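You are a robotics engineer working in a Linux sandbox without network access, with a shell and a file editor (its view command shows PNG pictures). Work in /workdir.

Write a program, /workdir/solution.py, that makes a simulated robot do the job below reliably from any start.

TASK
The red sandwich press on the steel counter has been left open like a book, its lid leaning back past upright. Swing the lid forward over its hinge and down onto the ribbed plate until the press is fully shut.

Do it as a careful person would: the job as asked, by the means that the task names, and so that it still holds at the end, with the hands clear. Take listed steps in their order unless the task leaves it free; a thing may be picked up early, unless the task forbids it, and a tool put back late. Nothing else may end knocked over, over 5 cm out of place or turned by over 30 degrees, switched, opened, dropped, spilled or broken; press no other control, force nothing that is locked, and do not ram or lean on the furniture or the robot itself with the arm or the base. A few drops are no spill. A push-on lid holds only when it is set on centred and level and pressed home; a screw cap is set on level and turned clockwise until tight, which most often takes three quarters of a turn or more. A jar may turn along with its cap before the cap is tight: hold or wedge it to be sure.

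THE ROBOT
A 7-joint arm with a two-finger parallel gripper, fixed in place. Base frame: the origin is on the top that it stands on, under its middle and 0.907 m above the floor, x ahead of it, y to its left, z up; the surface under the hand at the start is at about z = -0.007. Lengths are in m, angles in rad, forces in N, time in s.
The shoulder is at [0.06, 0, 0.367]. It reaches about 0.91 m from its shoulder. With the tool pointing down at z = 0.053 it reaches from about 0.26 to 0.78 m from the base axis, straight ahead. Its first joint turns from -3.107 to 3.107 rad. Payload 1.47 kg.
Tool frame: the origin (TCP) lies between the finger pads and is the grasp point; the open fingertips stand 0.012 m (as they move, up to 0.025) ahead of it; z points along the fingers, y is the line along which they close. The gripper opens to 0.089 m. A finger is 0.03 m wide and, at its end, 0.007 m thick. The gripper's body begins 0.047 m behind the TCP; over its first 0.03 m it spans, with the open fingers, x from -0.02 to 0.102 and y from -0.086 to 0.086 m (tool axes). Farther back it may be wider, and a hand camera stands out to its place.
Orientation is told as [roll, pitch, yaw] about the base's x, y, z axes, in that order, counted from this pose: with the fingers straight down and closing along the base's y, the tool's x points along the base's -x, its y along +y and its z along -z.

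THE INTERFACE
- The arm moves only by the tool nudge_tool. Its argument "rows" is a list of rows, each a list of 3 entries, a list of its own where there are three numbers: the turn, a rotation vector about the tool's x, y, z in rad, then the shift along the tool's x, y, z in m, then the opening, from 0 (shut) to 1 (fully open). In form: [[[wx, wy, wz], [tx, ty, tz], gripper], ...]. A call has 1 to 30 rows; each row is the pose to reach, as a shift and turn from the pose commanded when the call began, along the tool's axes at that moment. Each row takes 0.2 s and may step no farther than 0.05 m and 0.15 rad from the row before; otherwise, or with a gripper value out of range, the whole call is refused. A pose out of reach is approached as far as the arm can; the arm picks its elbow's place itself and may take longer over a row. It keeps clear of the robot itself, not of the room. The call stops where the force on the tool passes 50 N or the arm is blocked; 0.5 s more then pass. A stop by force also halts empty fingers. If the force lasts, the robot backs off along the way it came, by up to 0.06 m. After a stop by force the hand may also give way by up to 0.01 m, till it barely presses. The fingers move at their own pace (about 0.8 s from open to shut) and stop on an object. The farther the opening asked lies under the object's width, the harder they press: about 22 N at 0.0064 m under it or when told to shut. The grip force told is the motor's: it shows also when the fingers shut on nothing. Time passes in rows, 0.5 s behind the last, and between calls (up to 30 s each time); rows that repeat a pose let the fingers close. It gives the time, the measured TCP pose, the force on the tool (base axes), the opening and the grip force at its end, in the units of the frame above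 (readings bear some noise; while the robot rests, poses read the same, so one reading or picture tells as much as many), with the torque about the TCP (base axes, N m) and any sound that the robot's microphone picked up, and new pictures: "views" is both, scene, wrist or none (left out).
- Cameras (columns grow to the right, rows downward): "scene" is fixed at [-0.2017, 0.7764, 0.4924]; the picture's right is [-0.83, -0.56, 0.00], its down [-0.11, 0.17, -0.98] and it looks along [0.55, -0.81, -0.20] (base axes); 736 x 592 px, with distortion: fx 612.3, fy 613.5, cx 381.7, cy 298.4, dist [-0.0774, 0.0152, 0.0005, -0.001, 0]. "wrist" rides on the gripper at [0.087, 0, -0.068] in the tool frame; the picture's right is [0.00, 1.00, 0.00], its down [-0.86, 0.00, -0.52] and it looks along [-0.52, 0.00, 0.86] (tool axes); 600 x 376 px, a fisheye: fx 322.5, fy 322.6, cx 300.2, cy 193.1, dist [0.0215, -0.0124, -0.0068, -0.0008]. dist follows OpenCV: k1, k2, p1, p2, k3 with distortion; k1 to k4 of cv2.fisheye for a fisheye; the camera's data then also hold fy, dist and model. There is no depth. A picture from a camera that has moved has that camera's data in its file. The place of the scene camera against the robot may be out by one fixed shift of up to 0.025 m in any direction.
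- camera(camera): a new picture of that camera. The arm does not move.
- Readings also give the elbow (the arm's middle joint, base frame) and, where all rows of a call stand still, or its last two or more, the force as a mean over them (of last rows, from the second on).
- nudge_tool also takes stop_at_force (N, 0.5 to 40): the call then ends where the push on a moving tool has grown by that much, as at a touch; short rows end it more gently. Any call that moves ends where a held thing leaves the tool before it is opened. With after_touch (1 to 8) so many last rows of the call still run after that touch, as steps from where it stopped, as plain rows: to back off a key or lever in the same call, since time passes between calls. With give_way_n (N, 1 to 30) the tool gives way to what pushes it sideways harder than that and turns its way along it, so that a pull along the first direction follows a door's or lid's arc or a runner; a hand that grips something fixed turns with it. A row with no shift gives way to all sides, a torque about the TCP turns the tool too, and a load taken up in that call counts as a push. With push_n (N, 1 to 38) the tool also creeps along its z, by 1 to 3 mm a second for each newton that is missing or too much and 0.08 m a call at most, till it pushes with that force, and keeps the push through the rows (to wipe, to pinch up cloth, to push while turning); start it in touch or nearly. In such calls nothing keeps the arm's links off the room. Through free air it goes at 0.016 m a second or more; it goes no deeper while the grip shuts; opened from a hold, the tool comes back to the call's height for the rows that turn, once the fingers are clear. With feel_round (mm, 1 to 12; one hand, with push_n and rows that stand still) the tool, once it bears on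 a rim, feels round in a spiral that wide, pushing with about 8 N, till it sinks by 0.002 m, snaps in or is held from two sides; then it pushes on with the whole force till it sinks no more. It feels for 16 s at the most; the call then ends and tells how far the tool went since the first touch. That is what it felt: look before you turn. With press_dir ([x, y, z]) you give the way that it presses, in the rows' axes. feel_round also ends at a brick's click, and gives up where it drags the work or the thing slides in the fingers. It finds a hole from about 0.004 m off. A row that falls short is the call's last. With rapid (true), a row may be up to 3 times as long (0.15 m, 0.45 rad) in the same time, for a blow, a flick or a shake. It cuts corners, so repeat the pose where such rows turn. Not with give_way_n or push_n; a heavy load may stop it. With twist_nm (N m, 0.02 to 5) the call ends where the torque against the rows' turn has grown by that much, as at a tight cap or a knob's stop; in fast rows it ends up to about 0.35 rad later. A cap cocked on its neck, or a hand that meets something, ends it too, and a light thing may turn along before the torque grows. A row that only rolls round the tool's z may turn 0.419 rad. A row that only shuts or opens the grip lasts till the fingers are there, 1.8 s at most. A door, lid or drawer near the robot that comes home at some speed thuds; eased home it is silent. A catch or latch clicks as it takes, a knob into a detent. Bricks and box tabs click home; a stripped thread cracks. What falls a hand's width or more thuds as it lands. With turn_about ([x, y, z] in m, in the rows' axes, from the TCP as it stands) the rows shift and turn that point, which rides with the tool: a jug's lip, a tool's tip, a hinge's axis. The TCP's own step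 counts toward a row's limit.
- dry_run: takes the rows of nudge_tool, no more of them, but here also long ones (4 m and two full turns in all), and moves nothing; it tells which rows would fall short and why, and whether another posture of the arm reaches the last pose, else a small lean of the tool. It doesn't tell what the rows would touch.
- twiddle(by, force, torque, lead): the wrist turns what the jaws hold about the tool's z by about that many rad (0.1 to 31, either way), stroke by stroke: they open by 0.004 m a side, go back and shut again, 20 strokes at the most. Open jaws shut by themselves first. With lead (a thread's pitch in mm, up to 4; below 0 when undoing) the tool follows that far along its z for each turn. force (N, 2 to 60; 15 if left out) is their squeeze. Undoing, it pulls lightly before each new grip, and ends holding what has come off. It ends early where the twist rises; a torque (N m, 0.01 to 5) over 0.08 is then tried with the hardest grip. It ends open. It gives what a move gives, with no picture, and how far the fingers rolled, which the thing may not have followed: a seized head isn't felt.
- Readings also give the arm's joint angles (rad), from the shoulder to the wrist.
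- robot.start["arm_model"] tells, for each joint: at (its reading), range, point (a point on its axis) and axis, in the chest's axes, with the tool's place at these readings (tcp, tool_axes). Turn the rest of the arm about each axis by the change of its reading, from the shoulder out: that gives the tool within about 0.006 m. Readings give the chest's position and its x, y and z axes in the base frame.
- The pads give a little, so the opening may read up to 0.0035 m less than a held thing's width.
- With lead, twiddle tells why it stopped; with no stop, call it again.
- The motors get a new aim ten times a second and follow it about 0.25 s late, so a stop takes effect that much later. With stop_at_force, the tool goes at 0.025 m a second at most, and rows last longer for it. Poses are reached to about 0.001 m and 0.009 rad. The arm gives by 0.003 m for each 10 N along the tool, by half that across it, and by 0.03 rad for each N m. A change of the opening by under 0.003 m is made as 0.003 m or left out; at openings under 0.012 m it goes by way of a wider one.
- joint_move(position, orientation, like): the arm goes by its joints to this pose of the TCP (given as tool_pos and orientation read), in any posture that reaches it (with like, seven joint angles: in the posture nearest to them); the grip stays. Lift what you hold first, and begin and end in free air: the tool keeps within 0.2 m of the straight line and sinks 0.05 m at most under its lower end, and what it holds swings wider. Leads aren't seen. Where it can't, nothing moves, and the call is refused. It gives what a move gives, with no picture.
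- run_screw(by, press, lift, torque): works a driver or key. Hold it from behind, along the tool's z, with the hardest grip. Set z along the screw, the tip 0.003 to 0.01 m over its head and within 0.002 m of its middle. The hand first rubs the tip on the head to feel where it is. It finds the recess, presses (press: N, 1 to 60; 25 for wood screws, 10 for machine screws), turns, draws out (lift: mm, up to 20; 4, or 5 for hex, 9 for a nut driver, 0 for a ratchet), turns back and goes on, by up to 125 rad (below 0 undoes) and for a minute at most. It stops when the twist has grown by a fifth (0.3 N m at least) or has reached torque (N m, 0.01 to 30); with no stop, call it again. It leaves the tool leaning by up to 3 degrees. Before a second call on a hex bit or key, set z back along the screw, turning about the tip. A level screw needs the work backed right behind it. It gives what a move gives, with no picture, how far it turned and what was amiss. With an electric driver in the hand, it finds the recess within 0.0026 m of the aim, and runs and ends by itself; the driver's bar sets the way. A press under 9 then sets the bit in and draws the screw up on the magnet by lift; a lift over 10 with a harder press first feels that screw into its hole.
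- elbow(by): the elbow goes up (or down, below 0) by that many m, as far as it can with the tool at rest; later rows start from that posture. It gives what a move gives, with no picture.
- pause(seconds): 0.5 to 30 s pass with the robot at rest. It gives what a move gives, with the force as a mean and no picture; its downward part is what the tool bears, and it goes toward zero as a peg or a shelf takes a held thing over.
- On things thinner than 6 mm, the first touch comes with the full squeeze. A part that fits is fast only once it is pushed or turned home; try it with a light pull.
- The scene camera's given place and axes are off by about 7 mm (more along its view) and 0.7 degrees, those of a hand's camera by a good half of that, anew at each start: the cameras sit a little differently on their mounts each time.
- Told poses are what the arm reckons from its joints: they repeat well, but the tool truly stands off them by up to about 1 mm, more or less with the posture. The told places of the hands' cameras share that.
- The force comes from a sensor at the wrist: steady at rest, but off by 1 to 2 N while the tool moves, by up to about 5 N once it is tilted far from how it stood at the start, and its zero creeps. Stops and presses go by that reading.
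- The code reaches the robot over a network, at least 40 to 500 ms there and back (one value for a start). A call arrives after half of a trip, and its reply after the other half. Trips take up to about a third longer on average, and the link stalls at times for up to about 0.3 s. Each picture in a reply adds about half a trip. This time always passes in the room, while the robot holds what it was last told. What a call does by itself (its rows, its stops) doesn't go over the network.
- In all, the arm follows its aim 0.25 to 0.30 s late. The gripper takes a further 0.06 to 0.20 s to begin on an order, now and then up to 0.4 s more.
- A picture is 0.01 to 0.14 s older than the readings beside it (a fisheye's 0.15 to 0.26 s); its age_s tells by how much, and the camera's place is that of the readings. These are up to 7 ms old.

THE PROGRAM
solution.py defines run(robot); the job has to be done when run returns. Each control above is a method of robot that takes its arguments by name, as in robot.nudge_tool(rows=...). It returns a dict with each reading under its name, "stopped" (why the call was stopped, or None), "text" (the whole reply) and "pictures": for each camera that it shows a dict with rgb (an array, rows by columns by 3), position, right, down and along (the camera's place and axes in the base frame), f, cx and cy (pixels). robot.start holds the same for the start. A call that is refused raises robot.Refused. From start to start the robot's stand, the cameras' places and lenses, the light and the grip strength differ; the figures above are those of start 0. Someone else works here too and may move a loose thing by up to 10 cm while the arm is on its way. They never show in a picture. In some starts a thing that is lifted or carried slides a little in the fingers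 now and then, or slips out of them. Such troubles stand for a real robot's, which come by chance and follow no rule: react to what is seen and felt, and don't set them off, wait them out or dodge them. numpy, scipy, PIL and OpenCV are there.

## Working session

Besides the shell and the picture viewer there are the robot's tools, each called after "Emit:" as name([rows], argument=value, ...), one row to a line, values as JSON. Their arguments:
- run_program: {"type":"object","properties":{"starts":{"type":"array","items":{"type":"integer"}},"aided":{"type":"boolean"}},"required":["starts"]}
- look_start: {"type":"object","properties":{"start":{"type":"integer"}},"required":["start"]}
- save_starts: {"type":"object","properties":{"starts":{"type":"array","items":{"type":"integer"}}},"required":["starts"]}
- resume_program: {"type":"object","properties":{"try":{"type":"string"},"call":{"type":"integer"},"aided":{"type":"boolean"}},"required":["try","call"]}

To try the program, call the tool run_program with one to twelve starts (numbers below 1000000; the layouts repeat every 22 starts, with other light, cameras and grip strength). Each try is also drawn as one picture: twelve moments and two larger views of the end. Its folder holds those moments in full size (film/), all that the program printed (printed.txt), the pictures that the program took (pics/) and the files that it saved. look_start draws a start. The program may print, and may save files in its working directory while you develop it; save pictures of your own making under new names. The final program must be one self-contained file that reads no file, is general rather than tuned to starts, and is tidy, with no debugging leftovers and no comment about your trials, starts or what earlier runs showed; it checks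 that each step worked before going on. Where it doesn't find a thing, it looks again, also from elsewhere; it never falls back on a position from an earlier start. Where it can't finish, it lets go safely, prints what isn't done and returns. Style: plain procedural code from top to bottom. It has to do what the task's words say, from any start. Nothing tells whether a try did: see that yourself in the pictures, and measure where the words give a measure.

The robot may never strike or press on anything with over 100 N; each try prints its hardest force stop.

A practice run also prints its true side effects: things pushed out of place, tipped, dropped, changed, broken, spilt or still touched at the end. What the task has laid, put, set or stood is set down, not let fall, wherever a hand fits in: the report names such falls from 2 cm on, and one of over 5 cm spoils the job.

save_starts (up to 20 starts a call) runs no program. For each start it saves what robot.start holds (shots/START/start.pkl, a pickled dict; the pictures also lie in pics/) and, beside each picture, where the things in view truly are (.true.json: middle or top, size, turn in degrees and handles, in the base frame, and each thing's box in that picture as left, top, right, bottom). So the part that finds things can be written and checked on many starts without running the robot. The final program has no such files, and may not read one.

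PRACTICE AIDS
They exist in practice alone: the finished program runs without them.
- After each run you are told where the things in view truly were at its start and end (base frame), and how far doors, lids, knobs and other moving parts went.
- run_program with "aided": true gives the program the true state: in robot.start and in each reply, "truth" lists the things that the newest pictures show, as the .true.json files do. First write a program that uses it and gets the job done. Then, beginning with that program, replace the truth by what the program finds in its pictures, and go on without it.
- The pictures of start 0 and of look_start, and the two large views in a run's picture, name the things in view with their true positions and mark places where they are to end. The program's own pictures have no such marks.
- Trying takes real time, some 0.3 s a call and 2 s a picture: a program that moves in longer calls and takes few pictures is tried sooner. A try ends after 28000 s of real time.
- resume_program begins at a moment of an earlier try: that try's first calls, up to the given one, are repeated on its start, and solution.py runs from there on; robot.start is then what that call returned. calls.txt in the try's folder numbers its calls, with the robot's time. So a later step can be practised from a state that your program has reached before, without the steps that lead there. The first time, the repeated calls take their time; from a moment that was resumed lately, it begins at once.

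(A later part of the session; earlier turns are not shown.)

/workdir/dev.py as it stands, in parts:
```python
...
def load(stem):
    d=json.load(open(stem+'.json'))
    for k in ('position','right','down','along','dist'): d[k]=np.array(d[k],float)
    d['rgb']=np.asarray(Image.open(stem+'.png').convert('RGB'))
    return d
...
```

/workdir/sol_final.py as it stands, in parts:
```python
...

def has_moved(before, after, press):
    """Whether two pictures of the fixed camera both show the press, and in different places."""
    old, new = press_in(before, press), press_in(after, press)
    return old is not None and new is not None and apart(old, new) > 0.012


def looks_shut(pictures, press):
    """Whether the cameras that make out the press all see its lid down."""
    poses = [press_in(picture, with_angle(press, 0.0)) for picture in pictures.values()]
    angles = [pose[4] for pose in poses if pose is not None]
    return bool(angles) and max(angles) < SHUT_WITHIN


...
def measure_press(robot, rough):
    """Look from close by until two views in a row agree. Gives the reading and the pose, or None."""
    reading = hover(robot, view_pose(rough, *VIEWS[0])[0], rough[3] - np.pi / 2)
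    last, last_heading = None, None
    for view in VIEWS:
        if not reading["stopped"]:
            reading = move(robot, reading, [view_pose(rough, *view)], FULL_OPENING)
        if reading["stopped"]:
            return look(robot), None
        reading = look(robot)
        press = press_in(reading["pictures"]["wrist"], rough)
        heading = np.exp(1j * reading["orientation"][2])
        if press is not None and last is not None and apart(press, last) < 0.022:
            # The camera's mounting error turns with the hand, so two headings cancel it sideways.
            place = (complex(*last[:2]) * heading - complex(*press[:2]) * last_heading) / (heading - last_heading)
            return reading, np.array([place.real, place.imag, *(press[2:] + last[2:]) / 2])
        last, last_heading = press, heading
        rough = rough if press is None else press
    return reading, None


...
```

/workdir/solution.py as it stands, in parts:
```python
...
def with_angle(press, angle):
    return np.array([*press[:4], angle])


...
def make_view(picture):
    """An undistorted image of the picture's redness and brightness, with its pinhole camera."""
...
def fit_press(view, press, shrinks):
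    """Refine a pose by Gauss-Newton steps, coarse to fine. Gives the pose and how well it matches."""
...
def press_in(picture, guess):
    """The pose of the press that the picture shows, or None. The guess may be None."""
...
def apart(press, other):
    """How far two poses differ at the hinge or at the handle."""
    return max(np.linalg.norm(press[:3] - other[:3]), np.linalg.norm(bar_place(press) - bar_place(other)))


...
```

Emit:
run_program(starts=[1100,1101,1102,1103,1104,1105,1106,1107,1108,1109,1110,1111])

```text
start 1100: the program ran to its end; ended at 70 s after 19 calls; force stops 0; side effects: none; picture: runs/010_start1100/film.png
truly, at the start (base frame, m): sandwich press plate middle [0.504, 0.084, 0.198], turned to 100.0 degrees (shut 0.0, open 100.0)
truly, at the end (base frame, m): sandwich press plate middle [0.367, 0.21, 0.085], turned to -0.0 degrees (shut 0.0, open 100.0)
truly, parts that move: sandwich press plate turns from 0 (shut) to 100 (open) degrees: 100 at the start, -0 to 100 on the way, -0 at the end; sandwich press switch turns from -7 (shut) to 7 (open) degrees: -7 at the start, -7 to -7 on the way, -7 at the end
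The press is shut.

start 1101: the program ran to its end; ended at 71 s after 19 calls; force stops 0; side effects: none; picture: runs/010_start1101/film.png
truly, at the start (base frame, m): sandwich press plate middle [0.537, 0.179, 0.196], turned to 100.0 degrees (shut 0.0, open 100.0)
truly, at the end (base frame, m): sandwich press plate middle [0.397, 0.303, 0.083], turned to -0.0 degrees (shut 0.0, open 100.0)
truly, parts that move: sandwich press plate turns from 0 (shut) to 100 (open) degrees: 100 at the start, -0 to 100 on the way, -0 at the end; sandwich press switch turns from -7 (shut) to 7 (open) degrees: -7 at the start, -7 to -7 on the way, -7 at the end
The press is shut.

start 1102: the program ran to its end; ended at 70 s after 19 calls; force stops 0; side effects: none; picture: runs/010_start1102/film.png
truly, at the start (base frame, m): sandwich press plate middle [0.501, 0.137, 0.205], turned to 100.0 degrees (shut 0.0, open 100.0)
truly, at the end (base frame, m): sandwich press plate middle [0.363, 0.263, 0.092], turned to -0.0 degrees (shut 0.0, open 100.0)
truly, parts that move: sandwich press plate turns from 0 (shut) to 100 (open) degrees: 100 at the start, -0 to 100 on the way, -0 at the end; sandwich press switch turns from -7 (shut) to 7 (open) degrees: -7 at the start, -7 to -7 on the way, -7 at the end
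The press is shut.

start 1103: the program ran to its end; ended at 70 s after 19 calls; force stops 0; side effects: none; picture: runs/010_start1103/film.png
truly, at the start (base frame, m): sandwich press plate middle [0.509, 0.036, 0.204], turned to 100.0 degrees (shut 0.0, open 100.0)
truly, at the end (base frame, m): sandwich press plate middle [0.386, 0.176, 0.091], turned to -0.0 degrees (shut 0.0, open 100.0)
truly, parts that move: sandwich press plate turns from 0 (shut) to 100 (open) degrees: 100 at the start, -0 to 100 on the way, -0 at the end; sandwich press switch turns from -7 (shut) to 7 (open) degrees: -7 at the start, -7 to -7 on the way, -7 at the end
The press is shut.

start 1104: the program ran to its end; ended at 75 s after 19 calls; force stops 0; side effects: none; picture: runs/010_start1104/film.png
truly, at the start (base frame, m): sandwich press plate middle [0.558, 0.149, 0.2], turned to 100.0 degrees (shut 0.0, open 100.0)
truly, at the end (base frame, m): sandwich press plate middle [0.425, 0.28, 0.087], turned to -0.0 degrees (shut 0.0, open 100.0)
truly, parts that move: sandwich press plate turns from 0 (shut) to 100 (open) degrees: 100 at the start, -0 to 100 on the way, -0 at the end; sandwich press switch turns from -7 (shut) to 7 (open) degrees: -7 at the start, -7 to -7 on the way, -7 at the end
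The press is shut.

start 1105: the program ran to its end; ended at 69 s after 19 calls; force stops 0; side effects: none; picture: runs/010_start1105/film.png
truly, at the start (base frame, m): sandwich press plate middle [0.511, 0.119, 0.205], turned to 100.0 degrees (shut 0.0, open 100.0)
truly, at the end (base frame, m): sandwich press plate middle [0.375, 0.247, 0.092], turned to -0.0 degrees (shut 0.0, open 100.0)
truly, parts that move: sandwich press plate turns from 0 (shut) to 100 (open) degrees: 100 at the start, -0 to 100 on the way, -0 at the end; sandwich press switch turns from -7 (shut) to 7 (open) degrees: -7 at the start, -7 to -7 on the way, -7 at the end
The press is shut.

start 1106: the program ran to its end; ended at 71 s after 19 calls; force stops 0; side effects: none; picture: runs/010_start1106/film.png
truly, at the start (base frame, m): sandwich press plate middle [0.482, 0.081, 0.203], turned to 100.0 degrees (shut 0.0, open 100.0)
truly, at the end (base frame, m): sandwich press plate middle [0.353, 0.215, 0.09], turned to -0.0 degrees (shut 0.0, open 100.0)
truly, parts that move: sandwich press plate turns from 0 (shut) to 100 (open) degrees: 100 at the start, -0 to 100 on the way, -0 at the end; sandwich press switch turns from -7 (shut) to 7 (open) degrees: -7 at the start, -7 to -7 on the way, -7 at the end
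The press is shut.

start 1107: the program ran to its end; ended at 71 s after 19 calls; force stops 0; side effects: none; picture: runs/010_start1107/film.png
truly, at the start (base frame, m): sandwich press plate middle [0.561, 0.136, 0.199], turned to 100.0 degrees (shut 0.0, open 100.0)
truly, at the end (base frame, m): sandwich press plate middle [0.429, 0.268, 0.086], turned to -0.0 degrees (shut 0.0, open 100.0)
truly, parts that move: sandwich press plate turns from 0 (shut) to 100 (open) degrees: 100 at the start, -0 to 100 on the way, -0 at the end; sandwich press switch turns from -7 (shut) to 7 (open) degrees: -7 at the start, -7 to -7 on the way, -7 at the end
The press is shut.

start 1108: the program ran to its end; ended at 71 s after 19 calls; force stops 0; side effects: none; picture: runs/010_start1108/film.png
truly, at the start (base frame, m): sandwich press plate middle [0.53, 0.092, 0.205], turned to 100.0 degrees (shut 0.0, open 100.0)
truly, at the end (base frame, m): sandwich press plate middle [0.409, 0.234, 0.092], turned to -0.0 degrees (shut 0.0, open 100.0)
truly, parts that move: sandwich press plate turns from 0 (shut) to 100 (open) degrees: 100 at the start, -0 to 100 on the way, -0 at the end; sandwich press switch turns from -7 (shut) to 7 (open) degrees: -7 at the start, -7 to -7 on the way, -7 at the end
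The press is shut.

start 1109: the program ran to its end; ended at 73 s after 19 calls; force stops 0; side effects: none; picture: runs/010_start1109/film.png
truly, at the start (base frame, m): sandwich press plate middle [0.513, 0.097, 0.203], turned to 100.0 degrees (shut 0.0, open 100.0)
truly, at the end (base frame, m): sandwich press plate middle [0.374, 0.222, 0.09], turned to -0.0 degrees (shut 0.0, open 100.0)
truly, parts that move: sandwich press plate turns from 0 (shut) to 100 (open) degrees: 100 at the start, -0 to 100 on the way, -0 at the end; sandwich press switch turns from -7 (shut) to 7 (open) degrees: -7 at the start, -7 to -7 on the way, -7 at the end
The press is shut.

start 1110: the program ran to its end; ended at 71 s after 19 calls; force stops 0; side effects: none; picture: runs/010_start1110/film.png
truly, at the start (base frame, m): sandwich press plate middle [0.542, 0.099, 0.197], turned to 100.0 degrees (shut 0.0, open 100.0)
truly, at the end (base frame, m): sandwich press plate middle [0.421, 0.242, 0.084], turned to -0.0 degrees (shut 0.0, open 100.0)
truly, parts that move: sandwich press plate turns from 0 (shut) to 100 (open) degrees: 100 at the start, -0 to 100 on the way, -0 at the end; sandwich press switch turns from -7 (shut) to 7 (open) degrees: -7 at the start, -7 to -7 on the way, -7 at the end
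The press is shut.

start 1111: the program ran to its end; ended at 78 s after 19 calls; force stops 0; side effects: none; picture: runs/010_start1111/film.png
truly, at the start (base frame, m): sandwich press plate middle [0.558, 0.098, 0.204], turned to 100.0 degrees (shut 0.0, open 100.0)
truly, at the end (base frame, m): sandwich press plate middle [0.427, 0.23, 0.091], turned to -0.0 degrees (shut 0.0, open 100.0)
truly, parts that move: sandwich press plate turns from 0 (shut) to 100 (open) degrees: 100 at the start, -0 to 100 on the way, -0 at the end; sandwich press switch turns from -7 (shut) to 7 (open) degrees: -7 at the start, -7 to -7 on the way, -7 at the end
The press is shut.
```

Emit:
run_program(starts=[1112,1113,1114,1115,1116,1117,1118,1119,1120,1121,504317,873902])

```text
start 1112: the program ran to its end; ended at 67 s after 19 calls; force stops 0; side effects: none; picture: runs/011_start1112/film.png
truly, at the start (base frame, m): sandwich press plate middle [0.505, 0.111, 0.199], turned to 100.0 degrees (shut 0.0, open 100.0)
truly, at the end (base frame, m): sandwich press plate middle [0.363, 0.232, 0.086], turned to -0.0 degrees (shut 0.0, open 100.0)
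truly, parts that move: sandwich press plate turns from 0 (shut) to 100 (open) degrees: 100 at the start, -0 to 100 on the way, -0 at the end; sandwich press switch turns from -7 (shut) to 7 (open) degrees: -7 at the start, -7 to -7 on the way, -7 at the end
The press is shut.

start 1113: the program ran to its end; ended at 110 s after 34 calls; force stops 0; side effects: none; picture: runs/011_start1113/film.png
truly, at the start (base frame, m): sandwich press plate middle [0.549, 0.16, 0.201], turned to 100.0 degrees (shut 0.0, open 100.0)
truly, at the end (base frame, m): sandwich press plate middle [0.414, 0.289, 0.088], turned to -0.0 degrees (shut 0.0, open 100.0)
truly, parts that move: sandwich press plate turns from 0 (shut) to 100 (open) degrees: 100 at the start, -0 to 100 on the way, -0 at the end; sandwich press switch turns from -7 (shut) to 7 (open) degrees: -7 at the start, -7 to -7 on the way, -7 at the end
The press is shut.

start 1114: the program ran to its end; ended at 73 s after 19 calls; force stops 0; side effects: none; picture: runs/011_start1114/film.png
truly, at the start (base frame, m): sandwich press plate middle [0.538, 0.042, 0.204], turned to 100.0 degrees (shut 0.0, open 100.0)
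truly, at the end (base frame, m): sandwich press plate middle [0.42, 0.186, 0.091], turned to -0.0 degrees (shut 0.0, open 100.0)
truly, parts that move: sandwich press plate turns from 0 (shut) to 100 (open) degrees: 100 at the start, -0 to 100 on the way, -0 at the end; sandwich press switch turns from -7 (shut) to 7 (open) degrees: -7 at the start, -7 to -7 on the way, -7 at the end
The press is shut.

start 1115: the program ran to its end; ended at 69 s after 19 calls; force stops 0; side effects: none; picture: runs/011_start1115/film.png
truly, at the start (base frame, m): sandwich press plate middle [0.505, 0.095, 0.2], turned to 100.0 degrees (shut 0.0, open 100.0)
truly, at the end (base frame, m): sandwich press plate middle [0.369, 0.222, 0.087], turned to -0.0 degrees (shut 0.0, open 100.0)
truly, parts that move: sandwich press plate turns from 0 (shut) to 100 (open) degrees: 100 at the start, -0 to 100 on the way, -0 at the end; sandwich press switch turns from -7 (shut) to 7 (open) degrees: -7 at the start, -7 to -7 on the way, -7 at the end
The press is shut.

start 1116: the program ran to its end; ended at 71 s after 19 calls; force stops 0; side effects: none; picture: runs/011_start1116/film.png
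truly, at the start (base frame, m): sandwich press plate middle [0.583, 0.074, 0.196], turned to 100.0 degrees (shut 0.0, open 100.0)
truly, at the end (base frame, m): sandwich press plate middle [0.462, 0.216, 0.083], turned to -0.0 degrees (shut 0.0, open 100.0)
truly, parts that move: sandwich press plate turns from 0 (shut) to 100 (open) degrees: 100 at the start, -0 to 100 on the way, -0 at the end; sandwich press switch turns from -7 (shut) to 7 (open) degrees: -7 at the start, -7 to -7 on the way, -7 at the end
The press is shut.

start 1117: the program ran to its end; ended at 73 s after 19 calls; force stops 0; side effects: none; picture: runs/011_start1117/film.png
truly, at the start (base frame, m): sandwich press plate middle [0.539, 0.132, 0.198], turned to 100.0 degrees (shut 0.0, open 100.0)
truly, at the end (base frame, m): sandwich press plate middle [0.401, 0.258, 0.085], turned to -0.0 degrees (shut 0.0, open 100.0)
truly, parts that move: sandwich press plate turns from 0 (shut) to 100 (open) degrees: 100 at the start, -0 to 100 on the way, -0 at the end; sandwich press switch turns from -7 (shut) to 7 (open) degrees: -7 at the start, -7 to -7 on the way, -7 at the end
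The press is shut.

start 1118: the program ran to its end; ended at 73 s after 19 calls; force stops 0; side effects: none; picture: runs/011_start1118/film.png
truly, at the start (base frame, m): sandwich press plate middle [0.535, 0.211, 0.2], turned to 100.0 degrees (shut 0.0, open 100.0)
truly, at the end (base frame, m): sandwich press plate middle [0.389, 0.327, 0.087], turned to -0.0 degrees (shut 0.0, open 100.0)
truly, parts that move: sandwich press plate turns from 0 (shut) to 100 (open) degrees: 100 at the start, -0 to 100 on the way, -0 at the end; sandwich press switch turns from -7 (shut) to 7 (open) degrees: -7 at the start, -7 to -7 on the way, -7 at the end
The press is shut.

start 1119: the program ran to its end; ended at 72 s after 19 calls; force stops 0; side effects: none; picture: runs/011_start1119/film.png
truly, at the start (base frame, m): sandwich press plate middle [0.517, 0.132, 0.203], turned to 100.0 degrees (shut 0.0, open 100.0)
truly, at the end (base frame, m): sandwich press plate middle [0.379, 0.257, 0.09], turned to -0.0 degrees (shut 0.0, open 100.0)
truly, parts that move: sandwich press plate turns from 0 (shut) to 100 (open) degrees: 100 at the start, -0 to 100 on the way, -0 at the end; sandwich press switch turns from -7 (shut) to 7 (open) degrees: -7 at the start, -7 to -7 on the way, -7 at the end
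The press is shut.

start 1120: the program ran to its end; ended at 69 s after 19 calls; force stops 0; side effects: none; picture: runs/011_start1120/film.png
truly, at the start (base frame, m): sandwich press plate middle [0.529, 0.119, 0.2], turned to 100.0 degrees (shut 0.0, open 100.0)
truly, at the end (base frame, m): sandwich press plate middle [0.396, 0.25, 0.087], turned to -0.0 degrees (shut 0.0, open 100.0)
truly, parts that move: sandwich press plate turns from 0 (shut) to 100 (open) degrees: 100 at the start, -0 to 100 on the way, -0 at the end; sandwich press switch turns from -7 (shut) to 7 (open) degrees: -7 at the start, -7 to -7 on the way, -7 at the end
The press is shut.

start 1121: the program ran to its end; ended at 77 s after 19 calls; force stops 0; side effects: none; picture: runs/011_start1121/film.png
truly, at the start (base frame, m): sandwich press plate middle [0.501, 0.098, 0.198], turned to 100.0 degrees (shut 0.0, open 100.0)
truly, at the end (base frame, m): sandwich press plate middle [0.37, 0.231, 0.085], turned to -0.0 degrees (shut 0.0, open 100.0)
truly, parts that move: sandwich press plate turns from 0 (shut) to 100 (open) degrees: 100 at the start, -0 to 100 on the way, -0 at the end; sandwich press switch turns from -7 (shut) to 7 (open) degrees: -7 at the start, -7 to -7 on the way, -7 at the end
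The press is shut.

start 504317: the program ran to its end; ended at 75 s after 19 calls; force stops 0; side effects: none; picture: runs/011_start504317/film.png
truly, at the start (base frame, m): sandwich press plate middle [0.558, 0.098, 0.206], turned to 100.0 degrees (shut 0.0, open 100.0)
truly, at the end (base frame, m): sandwich press plate middle [0.427, 0.23, 0.093], turned to -0.0 degrees (shut 0.0, open 100.0)
truly, parts that move: sandwich press plate turns from 0 (shut) to 100 (open) degrees: 100 at the start, -0 to 100 on the way, -0 at the end; sandwich press switch turns from -7 (shut) to 7 (open) degrees: -7 at the start, -7 to -7 on the way, -7 at the end
The press is shut.

start 873902: the program ran to its end; ended at 70 s after 19 calls; force stops 0; side effects: none; picture: runs/011_start873902/film.png
truly, at the start (base frame, m): sandwich press plate middle [0.535, 0.211, 0.199], turned to 100.0 degrees (shut 0.0, open 100.0)
truly, at the end (base frame, m): sandwich press plate middle [0.389, 0.327, 0.086], turned to -0.0 degrees (shut 0.0, open 100.0)
truly, parts that move: sandwich press plate turns from 0 (shut) to 100 (open) degrees: 100 at the start, -0 to 100 on the way, -0 at the end; sandwich press switch turns from -7 (shut) to 7 (open) degrees: -7 at the start, -7 to -7 on the way, -7 at the end
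The press is shut.
```

View /workdir/runs/010_start1104/film.png

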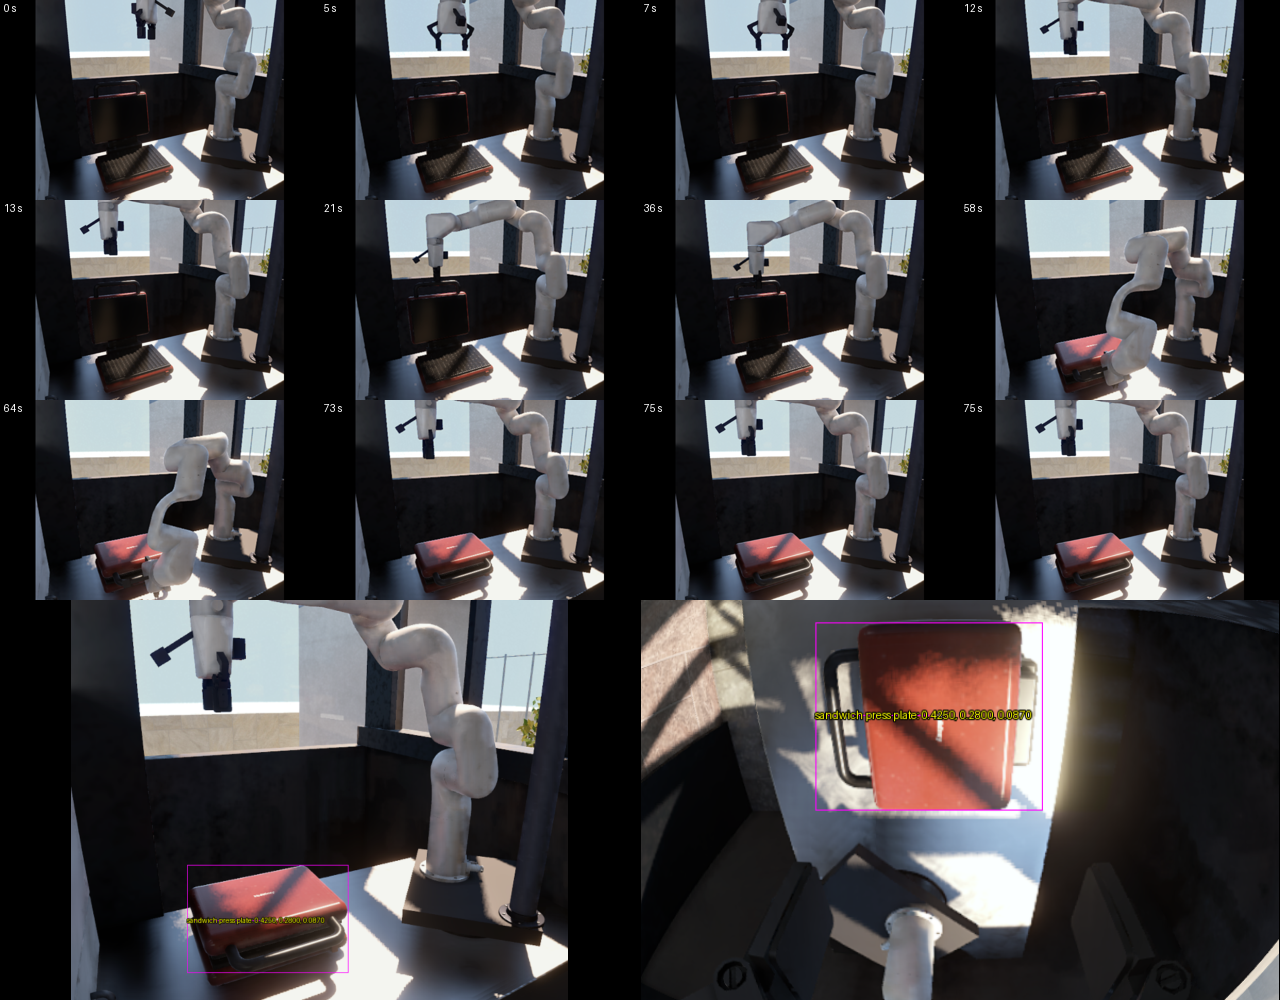

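View /workdir/runs/011_start1113/film.png

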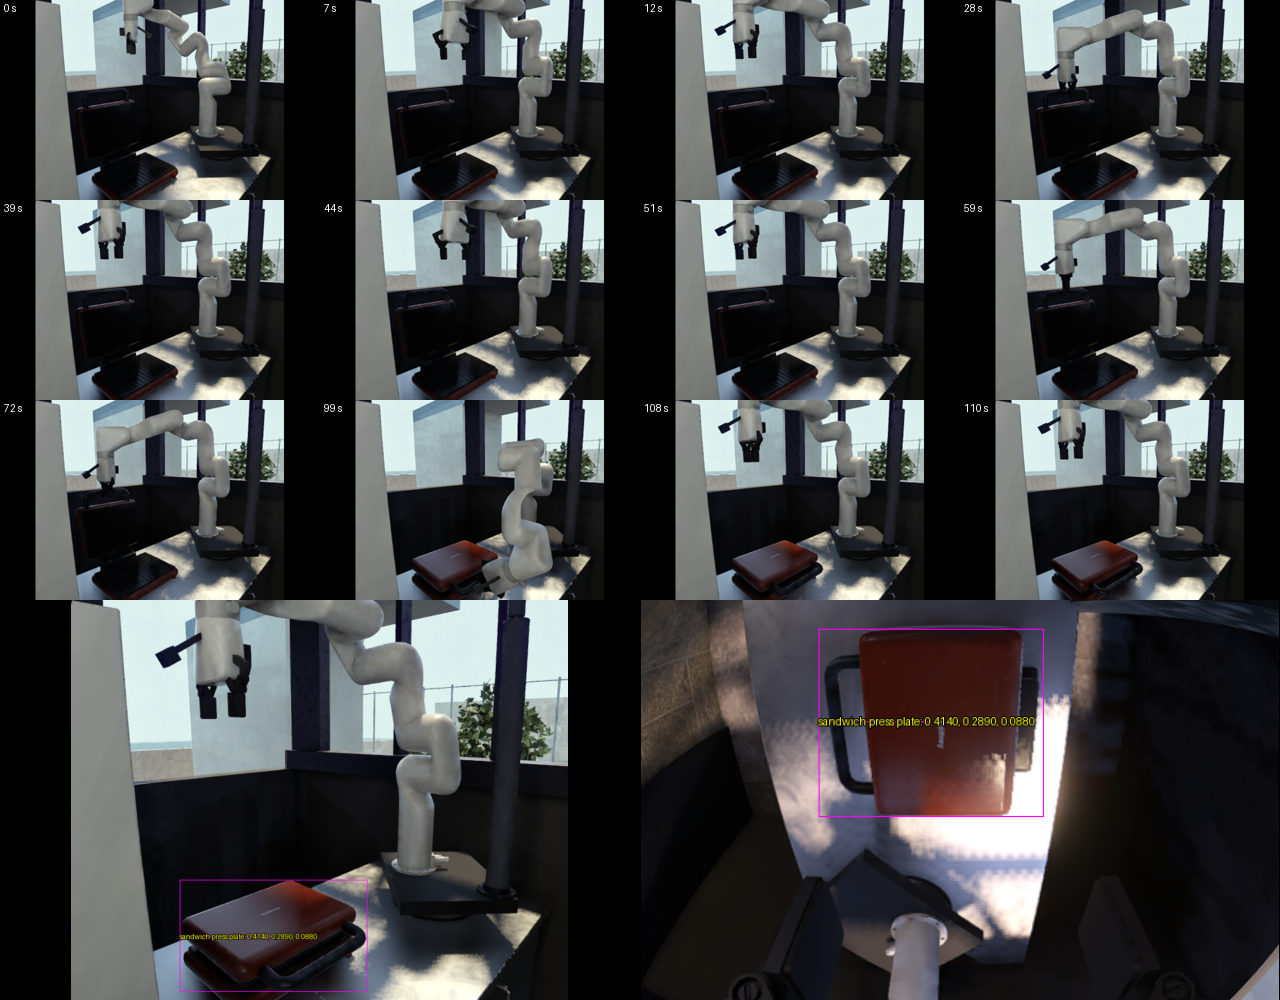

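```bash
cd /workdir && cat runs/011_start1113/calls.txt | tr '\n' ';'; echo; ls runs/011_start1113/pics/*.png | xargs -n1 basename | tr '\n' ' '; cat > t9.py <<'EOF'
import numpy as np, dev, glob, sys, os
from multiprocessing import Pool
import cv2; cv2.setNumThreads(1)
from solution import *
def sc(pic,p):
    return None if p is None else round(float(fit_press(make_view(pic),p,(1,))[1]),2)
def one(d):
    S=sorted(f[:-4] for f in glob.glob(d+'/pics/*_scene.png')); W=sorted(f[:-4] for f in glob.glob(d+'/pics/*_wrist.png'))
    s=[dev.load(f) for f in S]; w=[dev.load(f) for f in W]
    r=press_in(s[0],None); r0=r
    if r is None: r=press_in(w[0],None)
    a=press_in(w[1],r); b=press_in(w[2],a)
    old=press_in(s[2],b); new=press_in(s[3],b); new2=press_in(s[3],old) if old is not None else None
    e=[press_in(p,with_angle(b,0)) for p in (s[-1],w[-1])]
    f=lambda x,y: None if x is None or y is None else round(1000*apart(x,y),1)
    return f"{d[5:]} start {sc(s[0],r0)} views {sc(w[1],a)} {sc(w[2],b)} apart {f(a,b)} | scene {sc(s[2],old)} {sc(s[3],new)} moved {f(old,new)} {f(old,new2)} | end {sc(s[-1],e[0])} {sc(w[-1],e[1])} {[None if x is None else round(float(np.degrees(x[4])),1) for x in e]}" + (f"\n   {old.round(4)} {new.round(4)}" if '1113' in d else '')
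if __name__=='__main__':
    with Pool(os.cpu_count()) as p:
        for l in p.map(one,sorted(sum((glob.glob(g) for g in sys.argv[1:]),[]))): print(l)
EOF
echo; OMP_NUM_THREADS=1 OPENBLAS_NUM_THREADS=1 timeout 560 python3 t9.py 'runs/010_*' 'runs/011_*'
```

```text
1 4.9 s joint_move;2 5.8 s nudge_tool;3 6.8 s nudge_tool;4 11.5 s nudge_tool;5 12.4 s nudge_tool;6 15.5 s nudge_tool;7 20.0 s nudge_tool;8 21.1 s nudge_tool;9 23.0 s nudge_tool;10 24.1 s nudge_tool;11 27.6 s nudge_tool;12 31.8 s nudge_tool;13 35.3 s nudge_tool;14 37.8 s nudge_tool;15 39.1 s nudge_tool;16 43.5 s joint_move;17 44.4 s nudge_tool;18 45.3 s nudge_tool;19 50.1 s nudge_tool;20 51.0 s nudge_tool;21 54.4 s nudge_tool;22 58.7 s nudge_tool;23 59.8 s nudge_tool;24 61.7 s nudge_tool;25 62.8 s nudge_tool;26 66.3 s nudge_tool;27 71.6 s nudge_tool;28 72.9 s nudge_tool;29 93.5 s nudge_tool;30 98.0 s nudge_tool;31 99.5 s nudge_tool;32 103.0 s nudge_tool;33 107.9 s nudge_tool;34 109.4 s nudge_tool;
000_scene.png 000_wrist.png 004_scene.png 004_wrist.png 006_scene.png 006_wrist.png 013_scene.png 018_scene.png 018_wrist.png 022_scene.png 022_wrist.png 024_scene.png 024_wrist.png 031_scene.png 043_scene.png 043_wrist.png 
010_start1100 start 0.7 views 0.74 0.7 apart 10.8 | scene 0.7 0.7 moved 3.0 2.9 | end 0.72 0.79 [0.1, -0.1]
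010_start1101 start 0.71 views 0.7 0.69 apart 7.6 | scene 0.71 0.7 moved 0.4 1.6 | end 0.72 0.77 [-0.1, -0.3]
010_start1102 start 0.71 views 0.73 0.68 apart 5.3 | scene 0.7 0.69 moved 0.7 1.6 | end 0.7 0.76 [0.0, -0.1]
010_start1103 start 0.67 views 0.7 0.68 apart 9.2 | scene 0.67 0.67 moved 0.8 1.2 | end 0.7 0.77 [0.3, 0.1]
010_start1104 start 0.64 views 0.67 0.65 apart 12.0 | scene 0.64 0.63 moved 1.3 1.3 | end 0.61 0.73 [-1.2, 1.4]
010_start1105 start 0.69 views 0.7 0.7 apart 3.1 | scene 0.71 0.7 moved 1.2 0.2 | end 0.66 0.8 [-0.3, -1.4]
010_start1106 start 0.71 views 0.73 0.7 apart 8.2 | scene 0.71 0.69 moved 3.0 4.5 | end 0.66 0.78 [0.0, -0.5]
010_start1107 start 0.67 views 0.72 0.68 apart 5.1 | scene 0.66 0.65 moved 0.4 2.5 | end 0.63 0.78 [-0.5, 0.2]
010_start1108 start 0.76 views 0.74 0.7 apart 8.1 | scene 0.76 0.75 moved 0.3 0.3 | end 0.7 0.81 [0.3, -0.0]
010_start1109 start 0.71 views 0.71 0.71 apart 8.9 | scene 0.71 0.7 moved 0.2 0.6 | end 0.67 0.78 [-0.7, -0.9]
010_start1110 start 0.74 views 0.75 0.71 apart 8.2 | scene 0.74 0.73 moved 0.1 0.2 | end 0.71 0.79 [0.2, 0.1]
010_start1111 start 0.68 views 0.74 0.7 apart 8.1 | scene 0.68 0.67 moved 0.5 0.6 | end 0.73 0.79 [0.4, 0.1]
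011_start1112 start 0.71 views 0.75 0.74 apart 8.8 | scene 0.71 0.7 moved 6.9 8.1 | end 0.67 0.79 [0.2, -0.1]
011_start1113 start 0.64 views 0.72 0.72 apart 8.1 | scene 0.65 0.63 moved 12.4 13.0 | end 0.66 0.77 [-0.0, -0.1]
   [0.5312 0.1775 0.0613 0.8103 1.7648] [0.5308 0.175  0.06   0.8034 1.7992]
011_start1114 start 0.72 views 0.73 0.71 apart 7.0 | scene 0.72 0.71 moved 2.1 0.8 | end 0.64 0.78 [-0.2, -0.2]
011_start1115 start 0.7 views 0.73 0.71 apart 3.8 | scene 0.68 0.69 moved 3.6 4.8 | end 0.66 0.75 [-0.0, -0.3]
011_start1116 start 0.7 views 0.68 0.69 apart 6.4 | scene 0.71 0.71 moved 3.7 3.5 | end 0.64 0.77 [-0.2, -1.1]
011_start1117 start 0.73 views 0.74 0.71 apart 7.8 | scene 0.72 0.71 moved 0.2 0.1 | end 0.72 0.79 [-0.1, -0.6]
011_start1118 start 0.69 views 0.67 0.69 apart 9.9 | scene 0.7 0.68 moved 1.6 1.1 | end 0.71 0.71 [0.1, -0.3]
011_start1119 start 0.74 views 0.75 0.74 apart 14.3 | scene 0.75 0.74 moved 0.8 0.7 | end 0.68 0.83 [-0.3, -0.2]
011_start1120 start 0.71 views 0.74 0.7 apart 7.4 | scene 0.72 0.72 moved 2.0 3.9 | end 0.64 0.78 [0.0, 0.5]
011_start1121 start 0.72 views 0.77 0.73 apart 6.7 | scene 0.72 0.71 moved 0.2 1.1 | end 0.72 0.83 [-0.1, -1.0]
011_start504317 start 0.75 views 0.72 0.69 apart 4.4 | scene 0.75 0.74 moved 1.9 1.7 | end 0.75 0.77 [0.4, -0.7]
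011_start873902 start 0.71 views 0.72 0.69 apart 6.7 | scene 0.72 0.71 moved 2.3 1.6 | end 0.63 0.77 [-0.8, -0.1]
```

```bash
cd /workdir && python3 - <<'EOF'
s=open('solution.py').read()
old=s[s.index('def has_moved'):s.index('def looks_shut')]
s=s.replace(old,'''def has_moved(before, after, press):
    """Whether two pictures of the fixed camera both show the press, with its base in different places."""
    old, new = press_in(before, press), press_in(after, press)
    return old is not None and new is not None and apart(with_angle(old, 0), with_angle(new, 0)) > 0.012


''')
a='''            place = (complex(*last[:2]) * heading - complex(*press[:2]) * last_heading) / (heading - last_heading)
'''
b='''            first, second = complex(*last[:2]), complex(*press[:2])
            place = (first * heading - second * last_heading) / (heading - last_heading)
'''
assert a in s and 'apart(press, last) < 0.022' in s
s=s.replace(a,b).replace('apart(press, last) < 0.022','apart(press, last) < 0.025')
open('solution.py','w').write(s)
t=open('t9.py').read().replace("moved {f(old,new)} {f(old,new2)}","moved {None if old is None or new is None else f(with_angle(old,0),with_angle(new,0))}").replace("; new2=press_in(s[3],old) if old is not None else None","")
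open('t9.py','w').write(t)
EOF
python3 -c "import solution" && cp solution.py sol_final.py && md5sum solution.py && OMP_NUM_THREADS=1 OPENBLAS_NUM_THREADS=1 timeout 560 python3 t9.py 'runs/011_start111[2356]'
```

```text
36c4ad3c33cca36914860cac672a0e79  solution.py
011_start1112 start 0.71 views 0.75 0.74 apart 8.8 | scene 0.71 0.7 moved 0.5 | end 0.67 0.79 [0.2, -0.1]
011_start1113 start 0.64 views 0.72 0.72 apart 8.1 | scene 0.65 0.63 moved 2.8 | end 0.66 0.77 [-0.0, -0.1]
   [0.5312 0.1775 0.0613 0.8103 1.7648] [0.5308 0.175  0.06   0.8034 1.7992]
011_start1115 start 0.7 views 0.73 0.71 apart 3.8 | scene 0.68 0.69 moved 3.6 | end 0.66 0.75 [-0.0, -0.3]
011_start1116 start 0.7 views 0.68 0.69 apart 6.4 | scene 0.71 0.71 moved 0.3 | end 0.64 0.77 [-0.2, -1.1]
```

Emit:
run_program(starts=[22000,22001,22002,22003,22004,22005,22006,22007,22008,22009,22010,22011])

```text
start 22000: the program ran to its end; ended at 69 s after 19 calls; force stops 0; side effects: none; picture: runs/012_start22000/film.png
truly, at the start (base frame, m): sandwich press plate middle [0.504, 0.084, 0.206], turned to 100.0 degrees (shut 0.0, open 100.0)
truly, at the end (base frame, m): sandwich press plate middle [0.367, 0.21, 0.093], turned to -0.0 degrees (shut 0.0, open 100.0)
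truly, parts that move: sandwich press plate turns from 0 (shut) to 100 (open) degrees: 100 at the start, -0 to 100 on the way, -0 at the end; sandwich press switch turns from -7 (shut) to 7 (open) degrees: -7 at the start, -7 to -7 on the way, -7 at the end
The press is shut.

start 22001: the program ran to its end; ended at 81 s after 19 calls; force stops 0; side effects: none; picture: runs/012_start22001/film.png
truly, at the start (base frame, m): sandwich press plate middle [0.537, 0.179, 0.201], turned to 100.0 degrees (shut 0.0, open 100.0)
truly, at the end (base frame, m): sandwich press plate middle [0.397, 0.303, 0.088], turned to -0.0 degrees (shut 0.0, open 100.0)
truly, parts that move: sandwich press plate turns from 0 (shut) to 100 (open) degrees: 100 at the start, -0 to 100 on the way, -0 at the end; sandwich press switch turns from -7 (shut) to 7 (open) degrees: -7 at the start, -7 to -7 on the way, -7 at the end
The press is shut.

start 22002: the program ran to its end; ended at 68 s after 19 calls; force stops 0; side effects: none; picture: runs/012_start22002/film.png
truly, at the start (base frame, m): sandwich press plate middle [0.501, 0.137, 0.204], turned to 100.0 degrees (shut 0.0, open 100.0)
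truly, at the end (base frame, m): sandwich press plate middle [0.363, 0.263, 0.091], turned to -0.0 degrees (shut 0.0, open 100.0)
truly, parts that move: sandwich press plate turns from 0 (shut) to 100 (open) degrees: 100 at the start, -0 to 100 on the way, -0 at the end; sandwich press switch turns from -7 (shut) to 7 (open) degrees: -7 at the start, -7 to -7 on the way, -7 at the end
The press is shut.

start 22003: the program ran to its end; ended at 72 s after 19 calls; force stops 0; side effects: none; picture: runs/012_start22003/film.png
truly, at the start (base frame, m): sandwich press plate middle [0.509, 0.036, 0.201], turned to 100.0 degrees (shut 0.0, open 100.0)
truly, at the end (base frame, m): sandwich press plate middle [0.386, 0.176, 0.088], turned to -0.0 degrees (shut 0.0, open 100.0)
truly, parts that move: sandwich press plate turns from 0 (shut) to 100 (open) degrees: 100 at the start, -0 to 100 on the way, -0 at the end; sandwich press switch turns from -7 (shut) to 7 (open) degrees: -7 at the start, -7 to -7 on the way, -7 at the end
The press is shut.

start 22004: the program ran to its end; ended at 73 s after 19 calls; force stops 0; side effects: none; picture: runs/012_start22004/film.png
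truly, at the start (base frame, m): sandwich press plate middle [0.558, 0.149, 0.198], turned to 100.0 degrees (shut 0.0, open 100.0)
truly, at the end (base frame, m): sandwich press plate middle [0.425, 0.28, 0.085], turned to -0.0 degrees (shut 0.0, open 100.0)
truly, parts that move: sandwich press plate turns from 0 (shut) to 100 (open) degrees: 100 at the start, -0 to 100 on the way, -0 at the end; sandwich press switch turns from -7 (shut) to 7 (open) degrees: -7 at the start, -7 to -7 on the way, -7 at the end
The press is shut.

start 22005: the program ran to its end; ended at 73 s after 19 calls; force stops 0; side effects: none; picture: runs/012_start22005/film.png
truly, at the start (base frame, m): sandwich press plate middle [0.511, 0.119, 0.196], turned to 100.0 degrees (shut 0.0, open 100.0)
truly, at the end (base frame, m): sandwich press plate middle [0.375, 0.247, 0.083], turned to -0.0 degrees (shut 0.0, open 100.0)
truly, parts that move: sandwich press plate turns from 0 (shut) to 100 (open) degrees: 100 at the start, -0 to 100 on the way, -0 at the end; sandwich press switch turns from -7 (shut) to 7 (open) degrees: -7 at the start, -7 to -7 on the way, -7 at the end
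The press is shut.

start 22006: the program ran to its end; ended at 71 s after 19 calls; force stops 0; side effects: none; picture: runs/012_start22006/film.png
truly, at the start (base frame, m): sandwich press plate middle [0.482, 0.081, 0.205], turned to 100.0 degrees (shut 0.0, open 100.0)
truly, at the end (base frame, m): sandwich press plate middle [0.353, 0.215, 0.092], turned to -0.0 degrees (shut 0.0, open 100.0)
truly, parts that move: sandwich press plate turns from 0 (shut) to 100 (open) degrees: 100 at the start, -0 to 100 on the way, -0 at the end; sandwich press switch turns from -7 (shut) to 7 (open) degrees: -7 at the start, -7 to -7 on the way, -7 at the end
The press is shut.

start 22007: the program ran to its end; ended at 77 s after 19 calls; force stops 0; side effects: none; picture: runs/012_start22007/film.png
truly, at the start (base frame, m): sandwich press plate middle [0.561, 0.136, 0.197], turned to 100.0 degrees (shut 0.0, open 100.0)
truly, at the end (base frame, m): sandwich press plate middle [0.429, 0.268, 0.084], turned to -0.0 degrees (shut 0.0, open 100.0)
truly, parts that move: sandwich press plate turns from 0 (shut) to 100 (open) degrees: 100 at the start, -0 to 100 on the way, -0 at the end; sandwich press switch turns from -7 (shut) to 7 (open) degrees: -7 at the start, -7 to -7 on the way, -7 at the end
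The press is shut.

start 22008: the program ran to its end; ended at 74 s after 19 calls; force stops 0; side effects: none; picture: runs/012_start22008/film.png
truly, at the start (base frame, m): sandwich press plate middle [0.53, 0.092, 0.198], turned to 100.0 degrees (shut 0.0, open 100.0)
truly, at the end (base frame, m): sandwich press plate middle [0.409, 0.234, 0.085], turned to -0.0 degrees (shut 0.0, open 100.0)
truly, parts that move: sandwich press plate turns from 0 (shut) to 100 (open) degrees: 100 at the start, -0 to 100 on the way, -0 at the end; sandwich press switch turns from -7 (shut) to 7 (open) degrees: -7 at the start, -7 to -7 on the way, -7 at the end
The press is shut.

start 22009: the program ran to its end; ended at 69 s after 19 calls; force stops 0; side effects: none; picture: runs/012_start22009/film.png
truly, at the start (base frame, m): sandwich press plate middle [0.513, 0.097, 0.2], turned to 100.0 degrees (shut 0.0, open 100.0)
truly, at the end (base frame, m): sandwich press plate middle [0.374, 0.222, 0.087], turned to -0.0 degrees (shut 0.0, open 100.0)
truly, parts that move: sandwich press plate turns from 0 (shut) to 100 (open) degrees: 100 at the start, -0 to 100 on the way, -0 at the end; sandwich press switch turns from -7 (shut) to 7 (open) degrees: -7 at the start, -7 to -7 on the way, -7 at the end
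The press is shut.

start 22010: the program ran to its end; ended at 70 s after 19 calls; force stops 0; side effects: none; picture: runs/012_start22010/film.png
truly, at the start (base frame, m): sandwich press plate middle [0.542, 0.099, 0.202], turned to 100.0 degrees (shut 0.0, open 100.0)
truly, at the end (base frame, m): sandwich press plate middle [0.421, 0.242, 0.089], turned to -0.0 degrees (shut 0.0, open 100.0)
truly, parts that move: sandwich press plate turns from 0 (shut) to 100 (open) degrees: 100 at the start, -0 to 100 on the way, -0 at the end; sandwich press switch turns from -7 (shut) to 7 (open) degrees: -7 at the start, -7 to -7 on the way, -7 at the end
The press is shut.

start 22011: the program ran to its end; ended at 74 s after 19 calls; force stops 0; side effects: none; picture: runs/012_start22011/film.png
truly, at the start (base frame, m): sandwich press plate middle [0.558, 0.098, 0.197], turned to 100.0 degrees (shut 0.0, open 100.0)
truly, at the end (base frame, m): sandwich press plate middle [0.427, 0.23, 0.084], turned to -0.0 degrees (shut 0.0, open 100.0)
truly, parts that move: sandwich press plate turns from 0 (shut) to 100 (open) degrees: 100 at the start, -0 to 100 on the way, -0 at the end; sandwich press switch turns from -7 (shut) to 7 (open) degrees: -7 at the start, -7 to -7 on the way, -7 at the end
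The press is shut.
```

Emit:
run_program(starts=[22012,22013,22014,22015,22016,22017,22018,22019,22020,22021,318457,951263])

```text
start 22012: the program ran to its end; ended at 67 s after 19 calls; force stops 0; side effects: none; picture: runs/013_start22012/film.png
truly, at the start (base frame, m): sandwich press plate middle [0.505, 0.111, 0.196], turned to 100.0 degrees (shut 0.0, open 100.0)
truly, at the end (base frame, m): sandwich press plate middle [0.363, 0.232, 0.083], turned to -0.0 degrees (shut 0.0, open 100.0)
truly, parts that move: sandwich press plate turns from 0 (shut) to 100 (open) degrees: 100 at the start, -0 to 100 on the way, -0 at the end; sandwich press switch turns from -7 (shut) to 7 (open) degrees: -7 at the start, -7 to -7 on the way, -7 at the end
The press is shut.

start 22013: the program ran to its end; ended at 69 s after 19 calls; force stops 0; side effects: none; picture: runs/013_start22013/film.png
truly, at the start (base frame, m): sandwich press plate middle [0.549, 0.16, 0.203], turned to 100.0 degrees (shut 0.0, open 100.0)
truly, at the end (base frame, m): sandwich press plate middle [0.414, 0.289, 0.09], turned to -0.0 degrees (shut 0.0, open 100.0)
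truly, parts that move: sandwich press plate turns from 0 (shut) to 100 (open) degrees: 100 at the start, -0 to 100 on the way, -0 at the end; sandwich press switch turns from -7 (shut) to 7 (open) degrees: -7 at the start, -7 to -7 on the way, -7 at the end
The press is shut.

start 22014: the program ran to its end; ended at 70 s after 19 calls; force stops 0; side effects: none; picture: runs/013_start22014/film.png
truly, at the start (base frame, m): sandwich press plate middle [0.538, 0.041, 0.202], turned to 100.0 degrees (shut 0.0, open 100.0)
truly, at the end (base frame, m): sandwich press plate middle [0.42, 0.185, 0.089], turned to -0.0 degrees (shut 0.0, open 100.0)
truly, parts that move: sandwich press plate turns from 0 (shut) to 100 (open) degrees: 100 at the start, -0 to 100 on the way, -0 at the end; sandwich press switch turns from -7 (shut) to 7 (open) degrees: -7 at the start, -7 to -7 on the way, -7 at the end
The press is shut.

start 22015: the program ran to its end; ended at 68 s after 19 calls; force stops 0; side effects: none; picture: runs/013_start22015/film.png
truly, at the start (base frame, m): sandwich press plate middle [0.505, 0.095, 0.2], turned to 100.0 degrees (shut 0.0, open 100.0)
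truly, at the end (base frame, m): sandwich press plate middle [0.369, 0.222, 0.087], turned to -0.0 degrees (shut 0.0, open 100.0)
truly, parts that move: sandwich press plate turns from 0 (shut) to 100 (open) degrees: 100 at the start, -0 to 100 on the way, -0 at the end; sandwich press switch turns from -7 (shut) to 7 (open) degrees: -7 at the start, -7 to -7 on the way, -7 at the end
The press is shut.

start 22016: the program ran to its end; ended at 68 s after 19 calls; force stops 0; side effects: none; picture: runs/013_start22016/film.png
truly, at the start (base frame, m): sandwich press plate middle [0.583, 0.074, 0.198], turned to 100.0 degrees (shut 0.0, open 100.0)
truly, at the end (base frame, m): sandwich press plate middle [0.462, 0.216, 0.085], turned to -0.0 degrees (shut 0.0, open 100.0)
truly, parts that move: sandwich press plate turns from 0 (shut) to 100 (open) degrees: 100 at the start, -0 to 100 on the way, -0 at the end; sandwich press switch turns from -7 (shut) to 7 (open) degrees: -7 at the start, -7 to -7 on the way, -7 at the end
The press is shut.

start 22017: the program ran to its end; ended at 71 s after 19 calls; force stops 0; side effects: none; picture: runs/013_start22017/film.png
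truly, at the start (base frame, m): sandwich press plate middle [0.539, 0.132, 0.205], turned to 100.0 degrees (shut 0.0, open 100.0)
truly, at the end (base frame, m): sandwich press plate middle [0.401, 0.258, 0.092], turned to -0.0 degrees (shut 0.0, open 100.0)
truly, parts that move: sandwich press plate turns from 0 (shut) to 100 (open) degrees: 100 at the start, -0 to 100 on the way, -0 at the end; sandwich press switch turns from -7 (shut) to 7 (open) degrees: -7 at the start, -7 to -7 on the way, -7 at the end
The press is shut.

start 22018: the program ran to its end; ended at 68 s after 19 calls; force stops 0; side effects: none; picture: runs/013_start22018/film.png
truly, at the start (base frame, m): sandwich press plate middle [0.535, 0.211, 0.197], turned to 100.0 degrees (shut 0.0, open 100.0)
truly, at the end (base frame, m): sandwich press plate middle [0.389, 0.327, 0.084], turned to -0.0 degrees (shut 0.0, open 100.0)
truly, parts that move: sandwich press plate turns from 0 (shut) to 100 (open) degrees: 100 at the start, -0 to 100 on the way, -0 at the end; sandwich press switch turns from -7 (shut) to 7 (open) degrees: -7 at the start, -7 to -7 on the way, -7 at the end
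The press is shut.

start 22019: the program ran to its end; ended at 69 s after 19 calls; force stops 0; side effects: none; picture: runs/013_start22019/film.png
truly, at the start (base frame, m): sandwich press plate middle [0.517, 0.132, 0.202], turned to 100.0 degrees (shut 0.0, open 100.0)
truly, at the end (base frame, m): sandwich press plate middle [0.379, 0.257, 0.089], turned to -0.0 degrees (shut 0.0, open 100.0)
truly, parts that move: sandwich press plate turns from 0 (shut) to 100 (open) degrees: 100 at the start, -0 to 100 on the way, -0 at the end; sandwich press switch turns from -7 (shut) to 7 (open) degrees: -7 at the start, -7 to -7 on the way, -7 at the end
The press is shut.

start 22020: the program ran to its end; ended at 70 s after 19 calls; force stops 0; side effects: none; picture: runs/013_start22020/film.png
truly, at the start (base frame, m): sandwich press plate middle [0.529, 0.119, 0.2], turned to 100.0 degrees (shut 0.0, open 100.0)
truly, at the end (base frame, m): sandwich press plate middle [0.396, 0.25, 0.087], turned to -0.0 degrees (shut 0.0, open 100.0)
truly, parts that move: sandwich press plate turns from 0 (shut) to 100 (open) degrees: 100 at the start, -0 to 100 on the way, -0 at the end; sandwich press switch turns from -7 (shut) to 7 (open) degrees: -7 at the start, -7 to -7 on the way, -7 at the end
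The press is shut.

start 22021: the program ran to its end; ended at 75 s after 19 calls; force stops 0; side effects: none; picture: runs/013_start22021/film.png
truly, at the start (base frame, m): sandwich press plate middle [0.501, 0.098, 0.196], turned to 100.0 degrees (shut 0.0, open 100.0)
truly, at the end (base frame, m): sandwich press plate middle [0.37, 0.231, 0.083], turned to -0.0 degrees (shut 0.0, open 100.0)
truly, parts that move: sandwich press plate turns from 0 (shut) to 100 (open) degrees: 100 at the start, -0 to 100 on the way, -0 at the end; sandwich press switch turns from -7 (shut) to 7 (open) degrees: -7 at the start, -7 to -7 on the way, -7 at the end
The press is shut.

start 318457: the program ran to its end; ended at 72 s after 19 calls; force stops 0; side effects: none; picture: runs/013_start318457/film.png
truly, at the start (base frame, m): sandwich press plate middle [0.561, 0.136, 0.202], turned to 100.0 degrees (shut 0.0, open 100.0)
truly, at the end (base frame, m): sandwich press plate middle [0.429, 0.268, 0.089], turned to -0.0 degrees (shut 0.0, open 100.0)
truly, parts that move: sandwich press plate turns from 0 (shut) to 100 (open) degrees: 100 at the start, -0 to 100 on the way, -0 at the end; sandwich press switch turns from -7 (shut) to 7 (open) degrees: -7 at the start, -7 to -7 on the way, -7 at the end
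The press is shut.

start 951263: the program ran to its end; ended at 68 s after 19 calls; force stops 0; side effects: none; picture: runs/013_start951263/film.png
truly, at the start (base frame, m): sandwich press plate middle [0.511, 0.119, 0.204], turned to 100.0 degrees (shut 0.0, open 100.0)
truly, at the end (base frame, m): sandwich press plate middle [0.375, 0.247, 0.091], turned to -0.0 degrees (shut 0.0, open 100.0)
truly, parts that move: sandwich press plate turns from 0 (shut) to 100 (open) degrees: 100 at the start, -0 to 100 on the way, -0 at the end; sandwich press switch turns from -7 (shut) to 7 (open) degrees: -7 at the start, -7 to -7 on the way, -7 at the end
The press is shut.
```

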